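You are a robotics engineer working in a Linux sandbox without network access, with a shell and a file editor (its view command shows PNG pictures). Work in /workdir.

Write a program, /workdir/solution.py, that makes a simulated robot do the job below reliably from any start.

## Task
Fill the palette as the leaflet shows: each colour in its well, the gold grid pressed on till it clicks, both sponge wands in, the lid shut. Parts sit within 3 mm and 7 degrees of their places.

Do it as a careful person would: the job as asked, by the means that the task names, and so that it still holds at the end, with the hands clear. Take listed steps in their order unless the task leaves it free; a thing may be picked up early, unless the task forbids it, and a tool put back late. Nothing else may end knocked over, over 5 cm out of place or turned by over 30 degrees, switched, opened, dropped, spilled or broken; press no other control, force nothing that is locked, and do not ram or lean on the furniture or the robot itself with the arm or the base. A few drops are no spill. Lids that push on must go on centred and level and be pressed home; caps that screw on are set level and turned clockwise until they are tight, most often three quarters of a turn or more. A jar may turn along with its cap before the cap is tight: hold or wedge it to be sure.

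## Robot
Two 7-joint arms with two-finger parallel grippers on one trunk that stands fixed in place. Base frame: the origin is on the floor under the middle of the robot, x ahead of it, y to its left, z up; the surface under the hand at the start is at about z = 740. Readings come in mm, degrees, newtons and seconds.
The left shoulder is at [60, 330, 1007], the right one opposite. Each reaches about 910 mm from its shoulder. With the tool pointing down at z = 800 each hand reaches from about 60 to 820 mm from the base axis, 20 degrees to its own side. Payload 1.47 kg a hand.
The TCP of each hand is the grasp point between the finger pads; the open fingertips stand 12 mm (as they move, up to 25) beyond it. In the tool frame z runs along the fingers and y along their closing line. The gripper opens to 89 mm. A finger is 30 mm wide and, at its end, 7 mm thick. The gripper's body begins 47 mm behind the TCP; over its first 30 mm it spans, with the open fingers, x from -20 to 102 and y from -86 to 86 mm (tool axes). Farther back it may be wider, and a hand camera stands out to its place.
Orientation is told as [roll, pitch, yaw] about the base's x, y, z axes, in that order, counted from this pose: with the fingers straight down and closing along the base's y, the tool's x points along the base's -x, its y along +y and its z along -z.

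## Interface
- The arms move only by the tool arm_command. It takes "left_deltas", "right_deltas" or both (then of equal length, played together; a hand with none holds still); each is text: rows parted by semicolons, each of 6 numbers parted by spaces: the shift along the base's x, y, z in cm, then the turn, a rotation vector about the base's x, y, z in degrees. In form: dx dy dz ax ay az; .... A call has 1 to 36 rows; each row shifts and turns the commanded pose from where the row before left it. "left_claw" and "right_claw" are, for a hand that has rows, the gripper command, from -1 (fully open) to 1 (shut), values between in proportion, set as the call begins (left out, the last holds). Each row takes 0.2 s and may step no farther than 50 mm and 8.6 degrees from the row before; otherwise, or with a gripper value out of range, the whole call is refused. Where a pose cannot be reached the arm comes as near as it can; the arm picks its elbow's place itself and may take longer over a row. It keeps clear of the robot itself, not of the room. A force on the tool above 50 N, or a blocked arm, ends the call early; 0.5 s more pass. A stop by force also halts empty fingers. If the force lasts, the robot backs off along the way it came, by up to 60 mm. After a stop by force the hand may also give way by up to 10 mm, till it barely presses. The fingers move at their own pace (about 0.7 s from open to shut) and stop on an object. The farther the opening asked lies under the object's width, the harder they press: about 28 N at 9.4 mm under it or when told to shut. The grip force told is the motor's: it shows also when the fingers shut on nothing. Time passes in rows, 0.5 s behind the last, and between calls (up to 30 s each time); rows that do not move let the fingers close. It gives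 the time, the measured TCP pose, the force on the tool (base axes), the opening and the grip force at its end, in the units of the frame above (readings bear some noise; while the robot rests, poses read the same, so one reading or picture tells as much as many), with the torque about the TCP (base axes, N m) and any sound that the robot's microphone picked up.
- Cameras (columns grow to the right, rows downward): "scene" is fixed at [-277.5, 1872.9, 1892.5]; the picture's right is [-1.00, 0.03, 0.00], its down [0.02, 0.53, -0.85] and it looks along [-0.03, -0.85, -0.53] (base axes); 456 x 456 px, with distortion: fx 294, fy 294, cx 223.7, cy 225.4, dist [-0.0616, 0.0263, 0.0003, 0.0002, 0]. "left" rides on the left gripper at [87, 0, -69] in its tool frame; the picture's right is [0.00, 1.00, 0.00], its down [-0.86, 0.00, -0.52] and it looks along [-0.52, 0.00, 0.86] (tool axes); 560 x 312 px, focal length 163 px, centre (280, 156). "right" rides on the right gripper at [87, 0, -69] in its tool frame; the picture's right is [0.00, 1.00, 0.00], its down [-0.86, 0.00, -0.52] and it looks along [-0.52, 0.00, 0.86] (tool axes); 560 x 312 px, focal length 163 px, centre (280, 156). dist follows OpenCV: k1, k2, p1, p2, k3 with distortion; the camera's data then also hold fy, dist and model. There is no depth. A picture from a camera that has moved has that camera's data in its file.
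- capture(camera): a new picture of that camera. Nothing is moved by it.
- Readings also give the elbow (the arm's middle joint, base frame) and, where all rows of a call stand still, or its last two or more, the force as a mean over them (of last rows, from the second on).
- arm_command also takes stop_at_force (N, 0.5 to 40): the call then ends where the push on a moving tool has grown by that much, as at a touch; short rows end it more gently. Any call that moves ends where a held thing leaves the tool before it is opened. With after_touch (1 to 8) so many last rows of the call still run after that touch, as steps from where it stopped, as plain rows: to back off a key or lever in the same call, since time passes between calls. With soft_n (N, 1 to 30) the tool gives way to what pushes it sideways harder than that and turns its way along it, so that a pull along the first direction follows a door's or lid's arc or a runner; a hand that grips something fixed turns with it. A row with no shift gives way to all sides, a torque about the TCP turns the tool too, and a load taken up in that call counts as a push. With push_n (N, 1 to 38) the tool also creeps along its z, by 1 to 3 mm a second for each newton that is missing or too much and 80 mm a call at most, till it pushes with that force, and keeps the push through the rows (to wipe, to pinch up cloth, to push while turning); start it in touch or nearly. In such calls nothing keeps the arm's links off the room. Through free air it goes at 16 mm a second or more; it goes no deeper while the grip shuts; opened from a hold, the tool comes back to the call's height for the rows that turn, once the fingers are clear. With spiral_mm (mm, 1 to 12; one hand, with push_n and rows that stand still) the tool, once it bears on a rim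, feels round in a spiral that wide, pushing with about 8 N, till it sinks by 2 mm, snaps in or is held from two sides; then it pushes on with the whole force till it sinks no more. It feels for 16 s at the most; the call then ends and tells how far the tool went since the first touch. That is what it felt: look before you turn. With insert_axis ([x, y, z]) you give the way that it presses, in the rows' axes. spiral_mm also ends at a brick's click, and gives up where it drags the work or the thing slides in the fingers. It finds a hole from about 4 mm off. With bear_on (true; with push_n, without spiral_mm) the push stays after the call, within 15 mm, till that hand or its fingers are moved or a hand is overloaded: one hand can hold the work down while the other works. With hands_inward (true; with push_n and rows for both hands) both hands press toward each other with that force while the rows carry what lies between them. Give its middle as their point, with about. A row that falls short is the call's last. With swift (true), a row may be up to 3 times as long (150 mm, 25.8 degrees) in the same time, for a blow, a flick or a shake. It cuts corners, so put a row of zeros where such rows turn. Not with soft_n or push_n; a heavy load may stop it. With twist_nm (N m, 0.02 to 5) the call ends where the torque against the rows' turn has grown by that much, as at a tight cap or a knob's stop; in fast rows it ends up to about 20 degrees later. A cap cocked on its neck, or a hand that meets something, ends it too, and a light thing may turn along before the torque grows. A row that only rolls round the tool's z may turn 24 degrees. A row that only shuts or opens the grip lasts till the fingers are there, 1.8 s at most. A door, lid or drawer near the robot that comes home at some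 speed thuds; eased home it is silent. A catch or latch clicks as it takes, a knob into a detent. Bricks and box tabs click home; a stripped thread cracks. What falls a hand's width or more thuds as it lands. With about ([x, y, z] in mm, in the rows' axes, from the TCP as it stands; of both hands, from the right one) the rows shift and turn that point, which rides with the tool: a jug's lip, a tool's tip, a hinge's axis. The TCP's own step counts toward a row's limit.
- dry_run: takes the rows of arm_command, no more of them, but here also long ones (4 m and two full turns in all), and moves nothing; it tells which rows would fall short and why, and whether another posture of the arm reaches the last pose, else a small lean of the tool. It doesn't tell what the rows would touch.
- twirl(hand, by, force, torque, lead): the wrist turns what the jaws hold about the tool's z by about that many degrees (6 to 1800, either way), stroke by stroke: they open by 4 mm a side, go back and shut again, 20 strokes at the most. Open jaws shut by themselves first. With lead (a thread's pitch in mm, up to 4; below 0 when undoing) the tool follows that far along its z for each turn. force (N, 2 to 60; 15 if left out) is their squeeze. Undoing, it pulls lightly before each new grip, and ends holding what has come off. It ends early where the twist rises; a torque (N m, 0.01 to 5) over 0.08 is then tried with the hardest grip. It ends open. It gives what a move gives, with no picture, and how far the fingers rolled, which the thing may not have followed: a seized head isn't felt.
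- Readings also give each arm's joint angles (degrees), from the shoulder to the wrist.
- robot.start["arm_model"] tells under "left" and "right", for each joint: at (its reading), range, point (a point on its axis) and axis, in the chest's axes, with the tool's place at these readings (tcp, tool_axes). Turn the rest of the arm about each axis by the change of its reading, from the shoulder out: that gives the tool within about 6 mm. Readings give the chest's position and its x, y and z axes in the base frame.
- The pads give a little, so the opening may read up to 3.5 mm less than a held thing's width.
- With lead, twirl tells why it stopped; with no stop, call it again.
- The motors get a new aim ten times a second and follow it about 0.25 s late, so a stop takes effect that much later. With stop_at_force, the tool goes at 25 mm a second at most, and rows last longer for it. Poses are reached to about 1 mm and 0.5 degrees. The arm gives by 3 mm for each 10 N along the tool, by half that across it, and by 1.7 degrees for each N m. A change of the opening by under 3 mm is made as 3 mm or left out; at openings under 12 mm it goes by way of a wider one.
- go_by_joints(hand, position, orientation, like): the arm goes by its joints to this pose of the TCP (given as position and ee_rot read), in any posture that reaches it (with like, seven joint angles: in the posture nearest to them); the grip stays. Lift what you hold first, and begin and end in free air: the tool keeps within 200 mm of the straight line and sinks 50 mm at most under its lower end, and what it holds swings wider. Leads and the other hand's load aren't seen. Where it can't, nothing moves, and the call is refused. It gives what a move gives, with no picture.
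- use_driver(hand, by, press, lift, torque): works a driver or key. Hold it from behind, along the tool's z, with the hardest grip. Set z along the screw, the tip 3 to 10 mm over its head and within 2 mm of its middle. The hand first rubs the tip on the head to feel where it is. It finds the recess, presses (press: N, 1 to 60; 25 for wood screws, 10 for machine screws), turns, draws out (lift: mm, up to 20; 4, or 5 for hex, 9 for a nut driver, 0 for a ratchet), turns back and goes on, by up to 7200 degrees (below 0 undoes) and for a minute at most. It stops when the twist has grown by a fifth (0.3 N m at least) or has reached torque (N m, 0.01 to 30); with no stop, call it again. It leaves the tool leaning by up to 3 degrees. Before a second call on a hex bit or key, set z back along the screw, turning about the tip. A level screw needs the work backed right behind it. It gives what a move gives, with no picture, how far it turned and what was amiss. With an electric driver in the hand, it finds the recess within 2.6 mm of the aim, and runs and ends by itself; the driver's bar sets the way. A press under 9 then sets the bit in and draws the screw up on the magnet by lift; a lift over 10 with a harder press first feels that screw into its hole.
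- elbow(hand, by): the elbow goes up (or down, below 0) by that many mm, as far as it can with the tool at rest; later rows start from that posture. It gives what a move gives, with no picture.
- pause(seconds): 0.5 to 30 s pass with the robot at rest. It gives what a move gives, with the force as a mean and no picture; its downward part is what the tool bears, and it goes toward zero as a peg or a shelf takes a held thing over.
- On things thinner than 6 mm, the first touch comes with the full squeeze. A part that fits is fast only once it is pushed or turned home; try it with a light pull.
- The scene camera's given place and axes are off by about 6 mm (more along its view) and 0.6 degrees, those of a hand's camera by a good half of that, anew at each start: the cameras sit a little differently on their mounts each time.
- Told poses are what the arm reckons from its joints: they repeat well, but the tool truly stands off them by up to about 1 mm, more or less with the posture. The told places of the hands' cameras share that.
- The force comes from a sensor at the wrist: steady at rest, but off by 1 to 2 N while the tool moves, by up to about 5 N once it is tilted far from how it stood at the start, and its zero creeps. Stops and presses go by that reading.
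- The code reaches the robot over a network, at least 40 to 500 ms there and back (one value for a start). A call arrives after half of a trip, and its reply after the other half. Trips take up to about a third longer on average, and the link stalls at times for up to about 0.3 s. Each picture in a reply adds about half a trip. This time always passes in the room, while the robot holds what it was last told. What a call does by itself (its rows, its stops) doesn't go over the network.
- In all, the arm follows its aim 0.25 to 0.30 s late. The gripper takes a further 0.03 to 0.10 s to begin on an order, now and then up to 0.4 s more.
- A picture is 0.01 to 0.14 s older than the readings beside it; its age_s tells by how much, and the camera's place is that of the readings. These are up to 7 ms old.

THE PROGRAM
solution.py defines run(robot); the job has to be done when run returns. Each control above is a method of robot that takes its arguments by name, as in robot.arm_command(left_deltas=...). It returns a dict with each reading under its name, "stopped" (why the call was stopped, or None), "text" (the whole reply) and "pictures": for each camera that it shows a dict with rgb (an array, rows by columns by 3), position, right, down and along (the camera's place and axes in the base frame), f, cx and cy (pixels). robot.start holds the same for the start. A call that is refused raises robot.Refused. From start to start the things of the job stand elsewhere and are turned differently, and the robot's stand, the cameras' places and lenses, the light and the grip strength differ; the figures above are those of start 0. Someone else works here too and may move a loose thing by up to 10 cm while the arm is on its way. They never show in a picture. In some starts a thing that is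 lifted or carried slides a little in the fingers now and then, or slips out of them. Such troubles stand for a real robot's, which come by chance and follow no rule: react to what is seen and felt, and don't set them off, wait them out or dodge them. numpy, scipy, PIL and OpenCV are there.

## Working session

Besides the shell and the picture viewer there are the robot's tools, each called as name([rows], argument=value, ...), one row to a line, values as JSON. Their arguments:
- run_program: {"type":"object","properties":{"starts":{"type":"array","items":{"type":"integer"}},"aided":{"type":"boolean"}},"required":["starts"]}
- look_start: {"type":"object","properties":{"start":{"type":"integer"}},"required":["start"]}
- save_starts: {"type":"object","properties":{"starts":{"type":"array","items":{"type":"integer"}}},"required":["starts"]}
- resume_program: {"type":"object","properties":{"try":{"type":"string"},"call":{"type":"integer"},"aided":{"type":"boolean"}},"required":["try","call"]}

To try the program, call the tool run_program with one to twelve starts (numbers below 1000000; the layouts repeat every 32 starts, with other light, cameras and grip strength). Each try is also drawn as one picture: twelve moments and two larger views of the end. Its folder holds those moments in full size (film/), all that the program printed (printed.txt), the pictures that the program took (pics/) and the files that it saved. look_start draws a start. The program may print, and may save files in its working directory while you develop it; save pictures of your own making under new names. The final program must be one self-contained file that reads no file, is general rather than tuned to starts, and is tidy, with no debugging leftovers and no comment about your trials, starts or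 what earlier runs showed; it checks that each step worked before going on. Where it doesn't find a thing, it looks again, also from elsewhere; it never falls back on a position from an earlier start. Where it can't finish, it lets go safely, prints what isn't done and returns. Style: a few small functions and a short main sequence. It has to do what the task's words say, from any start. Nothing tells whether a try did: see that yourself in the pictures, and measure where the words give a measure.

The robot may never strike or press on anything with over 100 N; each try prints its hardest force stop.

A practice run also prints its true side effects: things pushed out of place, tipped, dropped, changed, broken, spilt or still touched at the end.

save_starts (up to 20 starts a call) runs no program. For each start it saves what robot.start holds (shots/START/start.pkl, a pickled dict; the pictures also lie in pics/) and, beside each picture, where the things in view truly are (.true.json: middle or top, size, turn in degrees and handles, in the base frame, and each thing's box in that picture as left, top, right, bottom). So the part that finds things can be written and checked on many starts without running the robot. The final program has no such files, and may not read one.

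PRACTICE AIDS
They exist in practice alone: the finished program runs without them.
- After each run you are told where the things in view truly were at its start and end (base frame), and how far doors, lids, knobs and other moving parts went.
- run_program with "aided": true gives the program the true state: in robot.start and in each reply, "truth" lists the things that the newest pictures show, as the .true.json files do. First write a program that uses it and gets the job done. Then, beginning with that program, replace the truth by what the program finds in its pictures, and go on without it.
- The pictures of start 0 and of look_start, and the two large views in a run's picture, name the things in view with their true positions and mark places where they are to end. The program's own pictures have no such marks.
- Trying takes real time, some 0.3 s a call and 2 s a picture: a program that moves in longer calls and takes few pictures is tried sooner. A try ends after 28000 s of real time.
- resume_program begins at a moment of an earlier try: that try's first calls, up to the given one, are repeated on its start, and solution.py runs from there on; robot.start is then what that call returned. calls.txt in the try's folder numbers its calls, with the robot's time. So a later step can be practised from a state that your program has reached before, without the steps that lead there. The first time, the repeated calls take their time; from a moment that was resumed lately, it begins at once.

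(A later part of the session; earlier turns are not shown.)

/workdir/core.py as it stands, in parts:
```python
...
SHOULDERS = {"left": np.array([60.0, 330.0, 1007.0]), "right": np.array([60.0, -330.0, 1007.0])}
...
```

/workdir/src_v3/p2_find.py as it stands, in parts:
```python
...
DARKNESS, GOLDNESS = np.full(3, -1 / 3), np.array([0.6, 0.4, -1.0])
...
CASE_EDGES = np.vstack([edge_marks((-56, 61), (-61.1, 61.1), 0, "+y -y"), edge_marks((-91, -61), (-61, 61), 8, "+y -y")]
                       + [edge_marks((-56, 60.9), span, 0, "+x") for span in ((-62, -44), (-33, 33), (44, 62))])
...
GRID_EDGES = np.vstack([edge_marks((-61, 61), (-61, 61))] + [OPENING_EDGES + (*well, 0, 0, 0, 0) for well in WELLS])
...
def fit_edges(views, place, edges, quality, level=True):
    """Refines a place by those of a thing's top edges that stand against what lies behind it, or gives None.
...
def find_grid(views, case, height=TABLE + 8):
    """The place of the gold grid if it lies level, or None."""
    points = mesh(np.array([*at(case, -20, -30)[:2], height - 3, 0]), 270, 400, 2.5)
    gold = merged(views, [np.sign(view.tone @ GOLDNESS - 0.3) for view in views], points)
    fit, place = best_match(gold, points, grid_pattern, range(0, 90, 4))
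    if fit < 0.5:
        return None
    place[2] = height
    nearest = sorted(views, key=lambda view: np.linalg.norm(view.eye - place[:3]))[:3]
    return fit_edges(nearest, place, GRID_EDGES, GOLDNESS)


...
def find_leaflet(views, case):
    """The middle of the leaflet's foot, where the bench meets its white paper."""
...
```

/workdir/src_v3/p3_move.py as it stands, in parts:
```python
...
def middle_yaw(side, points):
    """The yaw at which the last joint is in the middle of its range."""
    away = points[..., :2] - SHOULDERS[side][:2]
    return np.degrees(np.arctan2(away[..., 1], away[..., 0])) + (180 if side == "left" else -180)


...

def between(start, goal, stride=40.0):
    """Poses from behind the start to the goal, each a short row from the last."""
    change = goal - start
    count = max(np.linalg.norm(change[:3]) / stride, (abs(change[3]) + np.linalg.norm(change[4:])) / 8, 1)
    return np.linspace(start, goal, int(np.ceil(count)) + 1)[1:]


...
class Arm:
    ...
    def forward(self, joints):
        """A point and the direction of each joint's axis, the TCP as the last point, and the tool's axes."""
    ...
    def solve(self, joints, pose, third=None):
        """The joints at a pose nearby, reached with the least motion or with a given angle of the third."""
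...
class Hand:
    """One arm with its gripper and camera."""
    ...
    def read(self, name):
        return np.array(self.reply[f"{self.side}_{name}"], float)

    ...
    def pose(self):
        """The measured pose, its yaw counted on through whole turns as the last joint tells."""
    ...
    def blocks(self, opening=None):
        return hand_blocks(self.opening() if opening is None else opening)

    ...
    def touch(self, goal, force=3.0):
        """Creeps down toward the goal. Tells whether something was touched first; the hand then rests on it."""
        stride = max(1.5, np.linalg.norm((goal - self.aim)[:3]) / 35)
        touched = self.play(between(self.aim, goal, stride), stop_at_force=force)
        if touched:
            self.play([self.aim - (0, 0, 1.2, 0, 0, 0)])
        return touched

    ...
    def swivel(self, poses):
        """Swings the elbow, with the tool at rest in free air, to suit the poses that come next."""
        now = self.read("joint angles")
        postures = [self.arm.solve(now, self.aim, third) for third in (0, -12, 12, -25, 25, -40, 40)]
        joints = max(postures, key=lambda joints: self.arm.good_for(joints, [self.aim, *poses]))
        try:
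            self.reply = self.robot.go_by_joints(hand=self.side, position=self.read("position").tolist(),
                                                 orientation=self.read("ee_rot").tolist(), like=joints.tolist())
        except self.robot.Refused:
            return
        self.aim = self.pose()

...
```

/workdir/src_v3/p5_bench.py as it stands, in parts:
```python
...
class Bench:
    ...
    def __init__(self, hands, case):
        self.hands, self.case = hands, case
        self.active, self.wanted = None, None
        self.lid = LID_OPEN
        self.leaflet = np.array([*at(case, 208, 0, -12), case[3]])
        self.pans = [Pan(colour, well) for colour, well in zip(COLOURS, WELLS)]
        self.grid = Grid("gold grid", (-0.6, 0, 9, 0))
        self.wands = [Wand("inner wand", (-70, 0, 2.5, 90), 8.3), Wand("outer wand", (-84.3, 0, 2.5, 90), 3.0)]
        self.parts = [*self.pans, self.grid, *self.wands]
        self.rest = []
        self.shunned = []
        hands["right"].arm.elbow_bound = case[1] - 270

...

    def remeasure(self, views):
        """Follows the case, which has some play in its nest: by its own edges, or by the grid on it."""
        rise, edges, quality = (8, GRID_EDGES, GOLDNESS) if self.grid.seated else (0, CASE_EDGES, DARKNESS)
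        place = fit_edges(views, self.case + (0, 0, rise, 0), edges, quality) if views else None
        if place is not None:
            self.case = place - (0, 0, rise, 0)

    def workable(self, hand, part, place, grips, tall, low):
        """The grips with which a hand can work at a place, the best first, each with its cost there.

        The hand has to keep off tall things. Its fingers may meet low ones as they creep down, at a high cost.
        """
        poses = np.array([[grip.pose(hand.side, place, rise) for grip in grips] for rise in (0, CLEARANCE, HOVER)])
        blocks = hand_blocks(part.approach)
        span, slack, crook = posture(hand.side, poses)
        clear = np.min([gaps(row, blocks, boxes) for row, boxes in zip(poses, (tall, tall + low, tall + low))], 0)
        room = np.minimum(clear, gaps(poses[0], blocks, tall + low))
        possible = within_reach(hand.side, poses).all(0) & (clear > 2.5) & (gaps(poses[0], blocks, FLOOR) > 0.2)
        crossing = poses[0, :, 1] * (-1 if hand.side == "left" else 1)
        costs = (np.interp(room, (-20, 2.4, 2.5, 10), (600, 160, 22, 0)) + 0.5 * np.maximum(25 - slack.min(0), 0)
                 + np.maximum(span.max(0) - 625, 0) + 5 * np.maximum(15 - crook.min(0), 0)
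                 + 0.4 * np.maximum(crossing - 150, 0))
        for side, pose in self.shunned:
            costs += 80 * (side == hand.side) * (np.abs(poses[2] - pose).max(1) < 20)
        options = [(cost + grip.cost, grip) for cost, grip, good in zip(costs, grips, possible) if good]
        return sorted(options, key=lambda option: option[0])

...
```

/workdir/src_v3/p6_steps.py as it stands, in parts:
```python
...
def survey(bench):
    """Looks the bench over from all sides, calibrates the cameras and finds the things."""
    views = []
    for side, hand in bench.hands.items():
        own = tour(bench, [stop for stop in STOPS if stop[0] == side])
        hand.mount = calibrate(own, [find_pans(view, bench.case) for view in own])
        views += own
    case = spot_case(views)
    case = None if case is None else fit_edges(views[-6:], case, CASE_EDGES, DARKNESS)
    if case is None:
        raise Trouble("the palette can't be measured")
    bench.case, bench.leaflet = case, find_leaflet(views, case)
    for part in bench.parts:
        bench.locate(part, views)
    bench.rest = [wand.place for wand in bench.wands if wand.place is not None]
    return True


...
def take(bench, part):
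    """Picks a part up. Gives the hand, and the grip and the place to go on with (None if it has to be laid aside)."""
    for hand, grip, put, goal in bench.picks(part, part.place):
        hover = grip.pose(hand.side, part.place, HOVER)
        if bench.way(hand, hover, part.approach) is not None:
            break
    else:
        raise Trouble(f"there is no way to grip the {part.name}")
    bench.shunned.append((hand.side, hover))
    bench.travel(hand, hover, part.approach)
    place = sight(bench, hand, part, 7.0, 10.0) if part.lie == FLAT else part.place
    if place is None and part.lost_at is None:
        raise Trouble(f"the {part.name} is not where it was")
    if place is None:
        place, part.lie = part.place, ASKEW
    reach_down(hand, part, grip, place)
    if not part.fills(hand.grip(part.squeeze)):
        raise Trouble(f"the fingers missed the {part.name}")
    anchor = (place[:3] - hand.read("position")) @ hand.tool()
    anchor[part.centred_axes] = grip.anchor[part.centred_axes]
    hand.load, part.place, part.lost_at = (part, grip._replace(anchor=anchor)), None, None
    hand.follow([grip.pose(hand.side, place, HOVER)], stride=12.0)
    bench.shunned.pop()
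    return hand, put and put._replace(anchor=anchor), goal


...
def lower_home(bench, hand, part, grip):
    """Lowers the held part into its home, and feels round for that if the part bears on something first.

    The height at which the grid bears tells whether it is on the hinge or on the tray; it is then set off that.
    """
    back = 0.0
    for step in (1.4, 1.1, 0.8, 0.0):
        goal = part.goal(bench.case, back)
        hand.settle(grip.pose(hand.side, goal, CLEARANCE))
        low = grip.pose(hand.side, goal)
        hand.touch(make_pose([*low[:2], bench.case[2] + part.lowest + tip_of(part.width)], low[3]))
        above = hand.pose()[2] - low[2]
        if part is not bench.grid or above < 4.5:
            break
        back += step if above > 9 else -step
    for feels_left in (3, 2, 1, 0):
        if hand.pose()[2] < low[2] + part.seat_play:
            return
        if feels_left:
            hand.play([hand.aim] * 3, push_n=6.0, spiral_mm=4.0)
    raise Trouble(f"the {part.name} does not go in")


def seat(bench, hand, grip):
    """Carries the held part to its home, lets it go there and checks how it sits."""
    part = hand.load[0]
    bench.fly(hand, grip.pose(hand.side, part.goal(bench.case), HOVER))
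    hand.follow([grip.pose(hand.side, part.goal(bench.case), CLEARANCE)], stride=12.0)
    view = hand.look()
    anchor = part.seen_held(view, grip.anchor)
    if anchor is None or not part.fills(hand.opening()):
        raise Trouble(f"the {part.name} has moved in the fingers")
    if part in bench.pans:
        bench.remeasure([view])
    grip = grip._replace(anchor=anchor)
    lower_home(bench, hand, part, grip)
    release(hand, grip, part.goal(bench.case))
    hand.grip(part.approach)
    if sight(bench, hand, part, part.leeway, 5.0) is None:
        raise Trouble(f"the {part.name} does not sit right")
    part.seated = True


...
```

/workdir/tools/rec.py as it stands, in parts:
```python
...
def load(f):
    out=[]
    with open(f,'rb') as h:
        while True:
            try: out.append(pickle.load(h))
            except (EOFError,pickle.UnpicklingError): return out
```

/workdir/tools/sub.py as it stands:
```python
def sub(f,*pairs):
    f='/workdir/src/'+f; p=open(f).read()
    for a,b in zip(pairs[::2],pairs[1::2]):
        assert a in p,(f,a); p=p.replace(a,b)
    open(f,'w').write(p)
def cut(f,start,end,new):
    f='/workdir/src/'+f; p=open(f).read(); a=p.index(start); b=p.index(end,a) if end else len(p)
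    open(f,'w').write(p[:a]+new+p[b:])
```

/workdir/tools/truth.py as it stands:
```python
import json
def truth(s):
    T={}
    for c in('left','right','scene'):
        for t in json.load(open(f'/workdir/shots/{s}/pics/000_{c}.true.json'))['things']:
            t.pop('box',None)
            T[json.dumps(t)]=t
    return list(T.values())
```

```bash
cd /workdir; python - <<'E'
import sys,glob; sys.path[:0]=['/workdir/tools']
from rec import load
import numpy as np
L=load('/workdir/runs/028_start232/log.pkl')
print(L[295][2]['text'][-900:]); print({k:v for k,v in L[295][2].items() if k not in('text','truth','pictures') and not k.startswith(('left','right'))})
for f in sorted(glob.glob('/workdir/runs/02[6-8]*/log.pkl')):
    L=load(f)
    for n,(k,a,r) in enumerate(L):
        if 'spiral_mm' in a:
            h='left' if 'left_deltas' in a else 'right'
            m=n+1
            while not any(float(x) for x in L[m][1].get(h+'_deltas','0').replace(';',' ').split()): m+=1
            if any('spiral_mm' in L[j][1] for j in range(n+1,m)): continue
            d=np.array([list(map(float,x.split())) for x in L[m][1][h+'_deltas'].split(';')]).sum(0)[:3]*10
            dev=np.array(L[m][2][h+'_position'])-L[m-1][2][h+'_position']-d
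            print(f.split('/')[3],n,'dt %.0f'%(r['clock']-L[n-1][2]['clock']) if 'clock' in L[n-1][2] else '','F',r[h+'_contact_force'],'dev',dev.round(1),(r['stopped'] or '')[30:70])
E
```

```text
: 577.5
left_position: [339.9, 480.2, 1019.7]
left_ee_rot: [0.2, -0.1, 108.3]
left_contact_force: [0.0, 0.1, -0.2]
left_mean force: [0.01, 0.06, -0.3]
left_torque: [0.0, 0.0, 0.0]
left_grip_width: 43.9
left_gripper_force: 0.1
left_joint angles: [-7.4, -33.0, -16.5, 136.9, -9.4, 75.4, -90.7]
left_elbow: [-58.9, 329.9, 1280.0]
right_position: [516.3, -88.0, 780.2]
right_ee_rot: [0.1, 0.2, 133.5]
right_contact_force: [-1.0, -12.6, 9.0]
right_mean force: [0.36, -0.39, 5.89]
right_torque: [-0.04, -0.14, 0.13]
right_grip_width: 40.8
right_gripper_force: 26.9
right_joint angles: [44.7, 26.0, -17.3, 117.3, 11.8, 38.4, 66.3]
right_elbow: [194.0, -218.9, 1249.0]
right joints allow a turn about the tool's z of: [140.0, -290.0]
the right tool went since the first touch: [-0.9, 0.9, 0.0]
chest position: [-0.2, -0.1, 1007.0]
chest axes: [[1.0, 0.0, 0.0002], [0.0, 1.0, 0.0003], [-0.0002, -0.0003, 1.0]]
{'stopped': None, 'clock': 577.5, 'the right tool went since the first touch': [-0.9, 0.9, 0.0], 'chest position': [-0.2, -0.1, 1007.0], 'chest axes': [[1.0, 0.0, 0.0002], [0.0, 1.0, 0.0003], [-0.0002, -0.0003, 1.0]]}
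026_start10 302 dt 16 F [0.5, -0.3, 1.0] dev [ 0.6  0.1 -0.3] it sank and bears again, or is held from
026_start10 328 dt 17 F [7.2, -4.9, 5.8] dev [-4.1  2.8 -4.7] 
026_start10 353 dt 17 F [-0.2, -1.7, 4.6] dev [ 0.8  2.3 -3.5] 
026_start10 379 dt 17 F [0.5, 0.6, 5.9] dev [-1.5  0.5 -3.8] 
026_start13 331 dt 17 F [-0.4, 3.8, 7.9] dev [-1.5 -2.2 -2.8] 
026_start16 88 dt 8 F [1.6, 0.2, 0.7] dev [ 0.   0.4 -0.2]  it sank and bears again, or is held fro
027_start18 251 dt 7 F [-0.6, -1.3, 0.6] dev [ 0.2  0.2 -0.1] it sank and bears again, or is held from
027_start19 104 dt 10 F [0.4, 0.8, 0.8] dev [ 0.5  0.  -0.5]  it sank and bears again, or is held fro
027_start30 271 dt 4 F [0.1, -0.8, 0.7] dev [0.6 0.4 0.2] it sank and bears again, or is held from
027_start31 246 dt 4 F [-0.1, 0.2, 0.9] dev [ 0.1 -0.2 -0.5] it sank and bears again, or is held from
027_start33 120 dt 17 F [0.2, 1.3, 7.3] dev [-1.2 -2.2 -5.1] 
027_start33 165 dt 17 F [-0.4, -0.8, 6.9] dev [-0.7 -1.7 -3.7] 
027_start33 320 dt 15 F [0.9, -0.4, 1.2] dev [-0.3 -0.3 -0.4] it sank and bears again, or is held from
027_start33 346 dt 4 F [0.1, -0.2, 0.6] dev [-0.3  0.  -0.4] it sank and bears again, or is held from
027_start34 270 dt 6 F [0.3, -0.5, 1.2] dev [-0.2 -0.4  0. ] it sank and bears again, or is held from
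027_start38 254 dt 8 F [0.0, -1.0, 1.4] dev [0.4 0.1 0.3] it sank and bears again, or is held from
027_start39 188 dt 17 F [0.5, -7.1, 7.2] dev [-2.   4.9 -2.5] 
027_start39 234 dt 11 F [-0.6, -0.3, 1.2] dev [-0.3  1.3  0. ]  it sank and bears again, or is held fro
027_start39 294 dt 4 F [-0.3, -0.3, 0.4] dev [-0.2 -0.5 -0.4]  it sank and bears again, or is held fro
028_start207 269 dt 4 F [0.5, -0.4, 0.4] dev [-0.1  0.4 -0.1]  it sank and bears again, or is held fro
028_start213 144 dt 17 F [-1.3, 0.0, 4.7] dev [-1.   0.8 -1.6] 
028_start213 270 dt 7 F [1.0, 0.9, 1.7] dev [ 0.  -0.5 -0.2]  it sank and bears again, or is held fro
028_start213 292 dt 9 F [0.5, -0.3, 1.5] dev [-0.2  0.3 -0.1]  it sank and bears again, or is held fro
028_start221 224 dt 8 F [-0.2, -0.2, 0.7] dev [ 0.5 -0.2 -0.5]  it sank and bears again, or is held fro
028_start221 262 dt 14 F [-0.7, 0.2, 3.7] dev [-0.3 -0.4 -2.6] 
028_start221 311 dt 17 F [-4.4, -8.0, 5.9] dev [ 0.1  6.4 -1.6] 
028_start221 336 dt 17 F [-3.5, -1.8, 7.0] dev [-0.3 -0.4 -3.2] 
028_start221 399 dt 15 F [0.8, -0.7, 1.5] dev [0.5 0.5 0.1] it sank and bears again, or is held from
028_start221 446 dt 14 F [0.0, -0.2, 1.1] dev [0.  0.1 0. ] it sank and bears again, or is held from
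028_start221 490 dt 17 F [0.9, -2.7, 1.8] dev [ 0.1  0.6 -0.5] 
028_start221 533 dt 14 F [0.8, -0.8, 0.6] dev [-0.2 -0.5  0.3] it sank and bears again, or is held from
028_start221 578 dt 15 F [7.5, 4.3, 4.2] dev [-9.5 -6.  -3.3] 
028_start232 295 dt 18 F [-1.0, -12.6, 9.0] dev [-2.8  8.5 -3.7] 
028_start238 277 dt 18 F [1.1, 0.4, 3.7] dev [-0.9 -0.4 -1.7] 
028_start241 197 dt 9 F [0.6, 0.3, 0.9] dev [ 0.3  0.2 -0.8]  it sank and bears again, or is held fro
```

```bash
cd /workdir; cat > tools/t43.py <<'E'
from dv import *
np.set_printoptions(precision=0,suppress=True,linewidth=200)
class R: pass
tot=bad=0
for f in sorted(glob.glob('/workdir/runs/02[4-8]*/log.pkl')):
    L=load(f); rb=R(); rb.start=L[0][2]
    if L[0][2]['clock']>0: continue
    H={s:Hand(rb,s) for s in SHOULDERS}
    for n,(k,a,r) in enumerate(L):
        if 'right_position' not in r or n%7 or ('218' in f and n>30): continue
        s=a.get('hand') or ('left' if 'left_deltas' in a else 'right'); h=H[s]; h.reply=r; aim=h.pose(); now=h.read('joint angles')
        sign,middle=(1 if s=='left' else -1),middle_yaw(s,aim)
        seed=np.array([180-sign*middle,10,0,110,0,60,sign*(aim[3]-middle)])
        up=h.arm.solve(seed,aim,0)
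        for third in (0,-40,40):
            x=h.arm.solve(now,aim,third); y=h.arm.solve(seed,aim,third); tot+=1
            if np.abs(x-y).max()>2:
                bad+=1
                ex,ey=(np.linalg.norm(h.arm.forward(j)[0][7]-aim[:3]) for j in(x,y))
                if bad<40: print(f.split('/')[3],n,s,third,aim,'now',now,'cont',x,'%.0f'%ex,'seed',y,'%.0f'%ey)
print(tot,bad)
E
python tools/t43.py
```

```text
024_start2 420 right 0 [ 488. -195.  803. -144.   10.  -36.] now [  75.   16.  -50.  138.  149.    7. -154.] cont [  16.   10.    0.  136.  189.    4. -208.] 0 seed [ 20.  13.   0. 159.   5. -29. -22.] 0
024_start2 420 right -40 [ 488. -195.  803. -144.   10.  -36.] now [  75.   16.  -50.  138.  149.    7. -154.] cont [  63.   14.  -40.  137.  159.    5. -167.] 0 seed [ 54.  16. -40. 159. -17. -30.   0.] 0
024_start2 420 right 40 [ 488. -195.  803. -144.   10.  -36.] now [  75.   16.  -50.  138.  149.    7. -154.] cont [ -29.   13.   40.  139.  212.    7. -241.] 0 seed [-15.  17.  40. 158.  26. -32. -43.] 0
024_start2 427 right 0 [ 511. -188.  765. -180.    0.  -60.] now [136. 117. -57. 144. 152.  38. -25.] cont [208. 149.   0. 151. 154.  65.  26.] 0 seed [ 33.  45.   0. 149.  30. -72.   8.] 0
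024_start2 427 right -40 [ 511. -188.  765. -180.    0.  -60.] now [136. 117. -57. 144. 152.  38. -25.] cont [161. 139. -40. 148. 150.  52.   3.] 0 seed [ 75.  56. -40. 152.  20. -59.  45.] 0
024_start2 427 right 40 [ 511. -188.  765. -180.    0.  -60.] now [136. 117. -57. 144. 152.  38. -25.] cont [253. 138.  40. 153. 162.  76.  49.] 0 seed [ -9.  59.  40. 144.  27. -87. -26.] 0
024_start2 434 right 0 [ 458. -189.  800. -180.    0.  -60.] now [146. 107. -57. 155. 147.  35. -24.] cont [214. 140.   0. 162. 149.  70.  30.] 0 seed [  7. -17.  -0. 168. -52.  -9.  67.] 83
024_start2 434 right -40 [ 458. -189.  800. -180.    0.  -60.] now [146. 107. -57. 155. 147.  35. -24.] cont [169. 129. -40. 159. 144.  52.   4.] 0 seed [ 40. -26. -40. 169. -49.   0.  66.] 99
024_start2 434 right 40 [ 458. -189.  800. -180.    0.  -60.] now [146. 107. -57. 155. 147.  35. -24.] cont [256. 127.  40. 165. 162.  83.  56.] 0 seed [ 84. -17.  40. 153.  70.   9.  68.] 659
024_start2 441 right 0 [ 386. -153.  803. -180.    0.  -56.] now [160.  93. -57. 160. 128.  26.  -8.] cont [234. 135.  -0. 170. 137.  85.  42.] 0 seed [  44.   -2.   -0.  164. -125.   44.  162.] 0
024_start2 441 right -40 [ 386. -153.  803. -180.    0.  -56.] now [160.  93. -57. 160. 128.  26.  -8.] cont [189. 122. -40. 166. 126.  57.  20.] 0 seed [  83.   -3.  -40.  164. -125.   46.  161.] 0
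024_start2 441 right 40 [ 386. -153.  803. -180.    0.  -56.] now [160.  93. -57. 160. 128.  26.  -8.] cont [273. 122.  40. 173. 159. 103.  67.] 0 seed [   4.   -2.   40.  164. -125.   43.  163.] 0
024_start2 448 right 0 [ 364. -141.  798. -180.    0.  -60.] now [161.  86. -53. 158. 128.  14.  -4.] cont [243. 130.  -0. 169. 129.  85.  51.] 0 seed [  53.    1.   -0.  166. -119.   52.  166.] 0
024_start2 448 right -40 [ 364. -141.  798. -180.    0.  -60.] now [161.  86. -53. 158. 128.  14.  -4.] cont [191. 115. -40. 165. 118.  47.  28.] 0 seed [  93.    1.  -40.  165. -119.   52.  166.] 0
024_start2 448 right 40 [ 364. -141.  798. -180.    0.  -60.] now [161.  86. -53. 158. 128.  14.  -4.] cont [285. 115.  40. 173. 154. 109.  77.] 0 seed [  13.    1.   40.  166. -119.   53.  166.] 0
024_start2 455 right 0 [ 430.  -74.  800. -259.  -53.   -7.] now [ 63.  81. -35.  44. 174. -95. -54.] cont [ 52.  77.  -0.  46. 144. -98. -40.] 0 seed [ 53.  39.   0.  98. -35.  87. 149.] 0
024_start2 455 right -40 [ 430.  -74.  800. -259.  -53.   -7.] now [ 63.  81. -35.  44. 174. -95. -54.] cont [ 64.  82. -40.  44. 179. -94. -57.] 0 seed [ 85.  47. -40. 100. -12.  78. 132.] 0
024_start2 455 right 40 [ 430.  -74.  800. -259.  -53.   -7.] now [ 63.  81. -35.  44. 174. -95. -54.] cont [  37.   81.   40.   51.  111. -110.  -26.] 0 seed [ 22.  48.  40.  96. -55. 102. 161.] 0
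024_start2 462 right 0 [ 440. -140.  840. -289.   -0.   -0.] now [  7.  30.  27. 101. 163. -53. -30.] cont [ 27.  28.  -0. 100. 180. -51. -45.] 0 seed [ 27.   3.  -0. 137.  -0.  40. 135.] 0
024_start2 462 right -40 [ 440. -140.  840. -289.   -0.   -0.] now [  7.  30.  27. 101. 163. -53. -30.] cont [ 55.  33. -40. 102. 206. -54. -67.] 0 seed [ 67.   4. -40. 137.   4.  41. 133.] 0
024_start2 462 right 40 [ 440. -140.  840. -289.   -0.   -0.] now [  7.  30.  27. 101. 163. -53. -30.] cont [ -2.  33.  40. 102. 154. -54. -22.] 0 seed [-13.   4.  40. 137.  -4.  41. 138.] 0
024_start2 469 right 0 [ 440. -140.  840. -116.    0.   -0.] now [ -20.   50.   72.  106.  127.  -66. -172.] cont [  26.   28.    0.  101.  180.  -51. -218.] 0 seed [ 26.   3.  -0. 137.   0.  40. -38.] 0
024_start2 469 right -40 [ 440. -140.  840. -116.    0.   -0.] now [ -20.   50.   72.  106.  127.  -66. -172.] cont [  55.   33.  -40.  102.  206.  -54. -240.] 0 seed [ 66.   4. -40. 137.   4.  40. -40.] 0
024_start2 469 right 40 [ 440. -140.  840. -116.    0.   -0.] now [ -20.   50.   72.  106.  127.  -66. -172.] cont [  -2.   33.   40.  102.  154.  -54. -195.] 0 seed [-14.   4.  40. 137.  -3.  40. -35.] 0
024_start2 476 right 0 [ 438. -140.  840.  -98.   -0.   -0.] now [ -24.   84.   98.  110.   98.  -95. -175.] cont [  27.   28.   -0.  101.  180.  -51. -236.] 0 seed [ 27.   2.   0. 137.  -0.  40. -56.] 0
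024_start2 476 right -40 [ 438. -140.  840.  -98.   -0.   -0.] now [ -24.   84.   98.  110.   98.  -95. -175.] cont [  55.   33.  -40.  103.  205.  -54. -258.] 0 seed [ 67.   3. -40. 137.   3.  40. -58.] 0
024_start2 476 right 40 [ 438. -140.  840.  -98.   -0.   -0.] now [ -24.   84.   98.  110.   98.  -95. -175.] cont [  -2.   33.   40.  103.  154.  -54. -213.] 0 seed [-13.   3.  40. 137.  -4.  40. -53.] 0
024_start2 511 right 0 [ 424. -140.  767. -180.    0.  -60.] now [  53.   14.   -9.  155. -131.   52.  173.] cont [  44.   14.   -0.  156. -131.   53.  171.] 0 seed [ 39. -43.   0. 196. -57.  18.  83.] 241
024_start2 511 right -40 [ 424. -140.  767. -180.    0.  -60.] now [  53.   14.   -9.  155. -131.   52.  173.] cont [  86.   19.  -40.  154. -131.   44.  180.] 0 seed [ 68. -23. -40. 171. -57.   7.  82.] 148
026_start10 0 right -40 [ 279. -370. 1039. -360.    0.    0.] now [-57. -62.  27. 144.  23.  95. 138.] cont [ 76. -91. -40. 146. -36. 120. 239.] 57 seed [ 81. -99. -40. 144. -42. 132. 242.] 69
026_start10 0 right 40 [ 279. -370. 1039. -360.    0.    0.] now [-57. -62.  27. 144.  23.  95. 138.] cont [-61. -56.  40. 157.  11.  84. 140.] 132 seed [-102. -101.   40.  144.   43.  134.   98.] 79
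028_start218 14 left 0 [642. 106. 957. 165.   0.   0.] now [ 174.  -99.  -39.   71. -122.  133.   33.] cont [ 201. -109.   -0.   75. -180.  147.    6.] 0 seed [21. 32. -0. 75.  0. 74.  6.] 0
028_start218 14 left -40 [642. 106. 957. 165.   0.   0.] now [ 174.  -99.  -39.   71. -122.  133.   33.] cont [ 174.  -98.  -40.   71. -121.  132.   34.] 0 seed [ 48.  37. -40.  74.  24.  77.  -7.] 0
028_start218 14 left 40 [642. 106. 957. 165.   0.   0.] now [ 174.  -99.  -39.   71. -122.  133.   33.] cont [ 229.  -98.   40.   71. -239.  132.  -22.] 0 seed [ -6.  37.  40.  74. -24.  77.  19.] 0
028_start218 21 left 0 [563. 113. 902. 115.  -0.  -0.] now [151. -97. -63.  98. -94. 118.   1.] cont [ 203. -128.    0.  105. -180.  156.  -42.] 0 seed [ 23.  18.  -0. 105.  -0.  57. -42.] 0
028_start218 21 left -40 [563. 113. 902. 115.  -0.  -0.] now [151. -97. -63.  98. -94. 118.   1.] cont [ 166. -116.  -40.  100. -119.  139.   -5.] 0 seed [ 58.  23. -40. 104.  17.  59. -54.] 0
028_start218 21 left 40 [563. 113. 902. 115.  -0.  -0.] now [151. -97. -63.  98. -94. 118.   1.] cont [ 241. -116.   40.  100. -241.  139.  -79.] 0 seed [-12.  23.  40. 104. -17.  59. -31.] 0
028_start218 28 left 0 [578. 108. 874.  55.   0.   0.] now [148. -89. -74.  96. -88. 106. -60.] cont [ 203. -130.   -0.  102. -180.  152. -102.] 0 seed [  23.   23.    0.  102.   -0.   55. -102.] 0
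028_start218 28 left -40 [578. 108. 874.  55.   0.   0.] now [148. -89. -74.  96. -88. 106. -60.] cont [ 167. -119.  -40.   98. -124.  137.  -69.] 0 seed [  57.   29.  -40.  101.   22.   58. -116.] 0
4872 40
```

```bash
cd /workdir; python - <<'E'
import sys; sys.path[:0]=['/workdir/tools']
from sub import *
sub('p3_move.py',
'''def between(start, goal''','''def elbow_up(side, pose):
    """Rough joint angles at a pose with the fingers down."""
    sign, middle = 1 if side == "left" else -1, middle_yaw(side, pose)
    return np.array([180 - sign * middle, 10, 0, 110, 0, 60, sign * (pose[3] - middle)])


def between(start, goal''',
'''        now = self.read("joint angles")
        postures = [self.arm.solve(now, self.aim, third)''','''        rough = elbow_up(self.side, self.aim) if np.linalg.norm(self.aim[4:]) < 10 else self.read("joint angles")
        postures = [self.arm.solve(rough, self.aim, third)''')
sub('p2_find.py','''    if fit < 0.5:
        return None
    place[2] = height''','''    if fit < 0.3:
        return None
    place[2] = height''')
sub('p5_bench.py','''        self.hands, self.case = hands, case
''','''        self.hands, self.case, self.nest = hands, case, case
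''')
cut('p5_bench.py','    def remeasure','    def workable','''    def remeasure(self, views):
        """Follows the case within the play that it has in its nest: by its own edges, or by the grid on it."""
        rise, play, *marks = (8, 2.0, GRID_EDGES, GOLDNESS) if self.grid.seated else (0, 1.3, CASE_EDGES, DARKNESS)
        middle = self.nest + (0, 0, rise, 0)
        place = fit_edges(views, middle, *marks) if views else None
        if place is not None:
            self.case = self.nest + np.clip(place - middle, -play, play)

''')
sub('p6_steps.py','bench.case, bench.leaflet = case, find_leaflet(views, case)','bench.case, bench.nest, bench.leaflet = case, case, find_leaflet(views, case)',
'''    bench.shunned.pop()
    return hand''','''    return hand''',
'''        seat(bench, hand, grip)
    bench.wanted = None''','''        seat(bench, hand, grip)
    bench.wanted = None
    bench.shunned.pop()''',
'''push_n=6.0, spiral_mm=4.0)
''','''push_n=6.0, spiral_mm=4.0)
            hand.touch(hand.aim - (0, 0, 3, 0, 0, 0))
''')
E
python tools/dv.py; python - <<'E'
import sys; sys.path[:0]=['/workdir/tools']
from dv import *
np.set_printoptions(precision=0,suppress=True,linewidth=200)
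class R: pass
L=load('/workdir/runs/028_start218/log.pkl'); rb=R(); rb.start=L[0][2]
h=Hand(rb,'left'); print(h.aim,h.read('joint angles'),[h.arm.solve(elbow_up('left',h.aim),h.aim,t) for t in (0,-40,40)])
for n in range(1,5): print(L[n][0],{k:v for k,v in L[n][1].items() if 'delta' not in k},L[n][2].get('left_joint angles'))
E
```

```text
[556. 259. 999.   0.   0.  -0.] [ 115.  -31.  -91.  104.  -32.   77. -148.] [array([   8.,    5.,   -0.,  106.,   -0.,   69., -172.]), array([  46.,    6.,  -40.,  106.,    4.,   69., -175.]), array([ -30.,    6.,   40.,  106.,   -4.,   69., -169.])]
go_by_joints {'hand': 'right', 'position': [478.4, -236.6, 994.7], 'orientation': [0.0, 0.0, 0.1], 'like': [-0.17245113292407813, -8.993948530032007, 12.0, 121.86742927169803, 2.0268007295211534, 66.95102831995847, -169.18449467549823]} [115.0, -31.4, -90.9, 104.2, -32.3, 77.3, -148.2]
arm_command {} [115.0, -31.4, -90.9, 104.2, -32.3, 77.3, -148.2]
go_by_joints {'hand': 'left', 'position': [555.5, 258.8, 999.2], 'orientation': [0.0, -0.1, 0.1], 'like': [146.17678767608962, -101.5526461219821, -40.0, 98.95531191332867, -97.47230279065003, 140.52721544931828, -123.77758660572556]} [141.9, -98.0, -44.9, 99.0, -92.1, 135.3, -123.1]
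arm_command {'left_claw': -1.0} [146.1, -96.4, -55.5, 103.8, -88.3, 125.2, -96.8]
```

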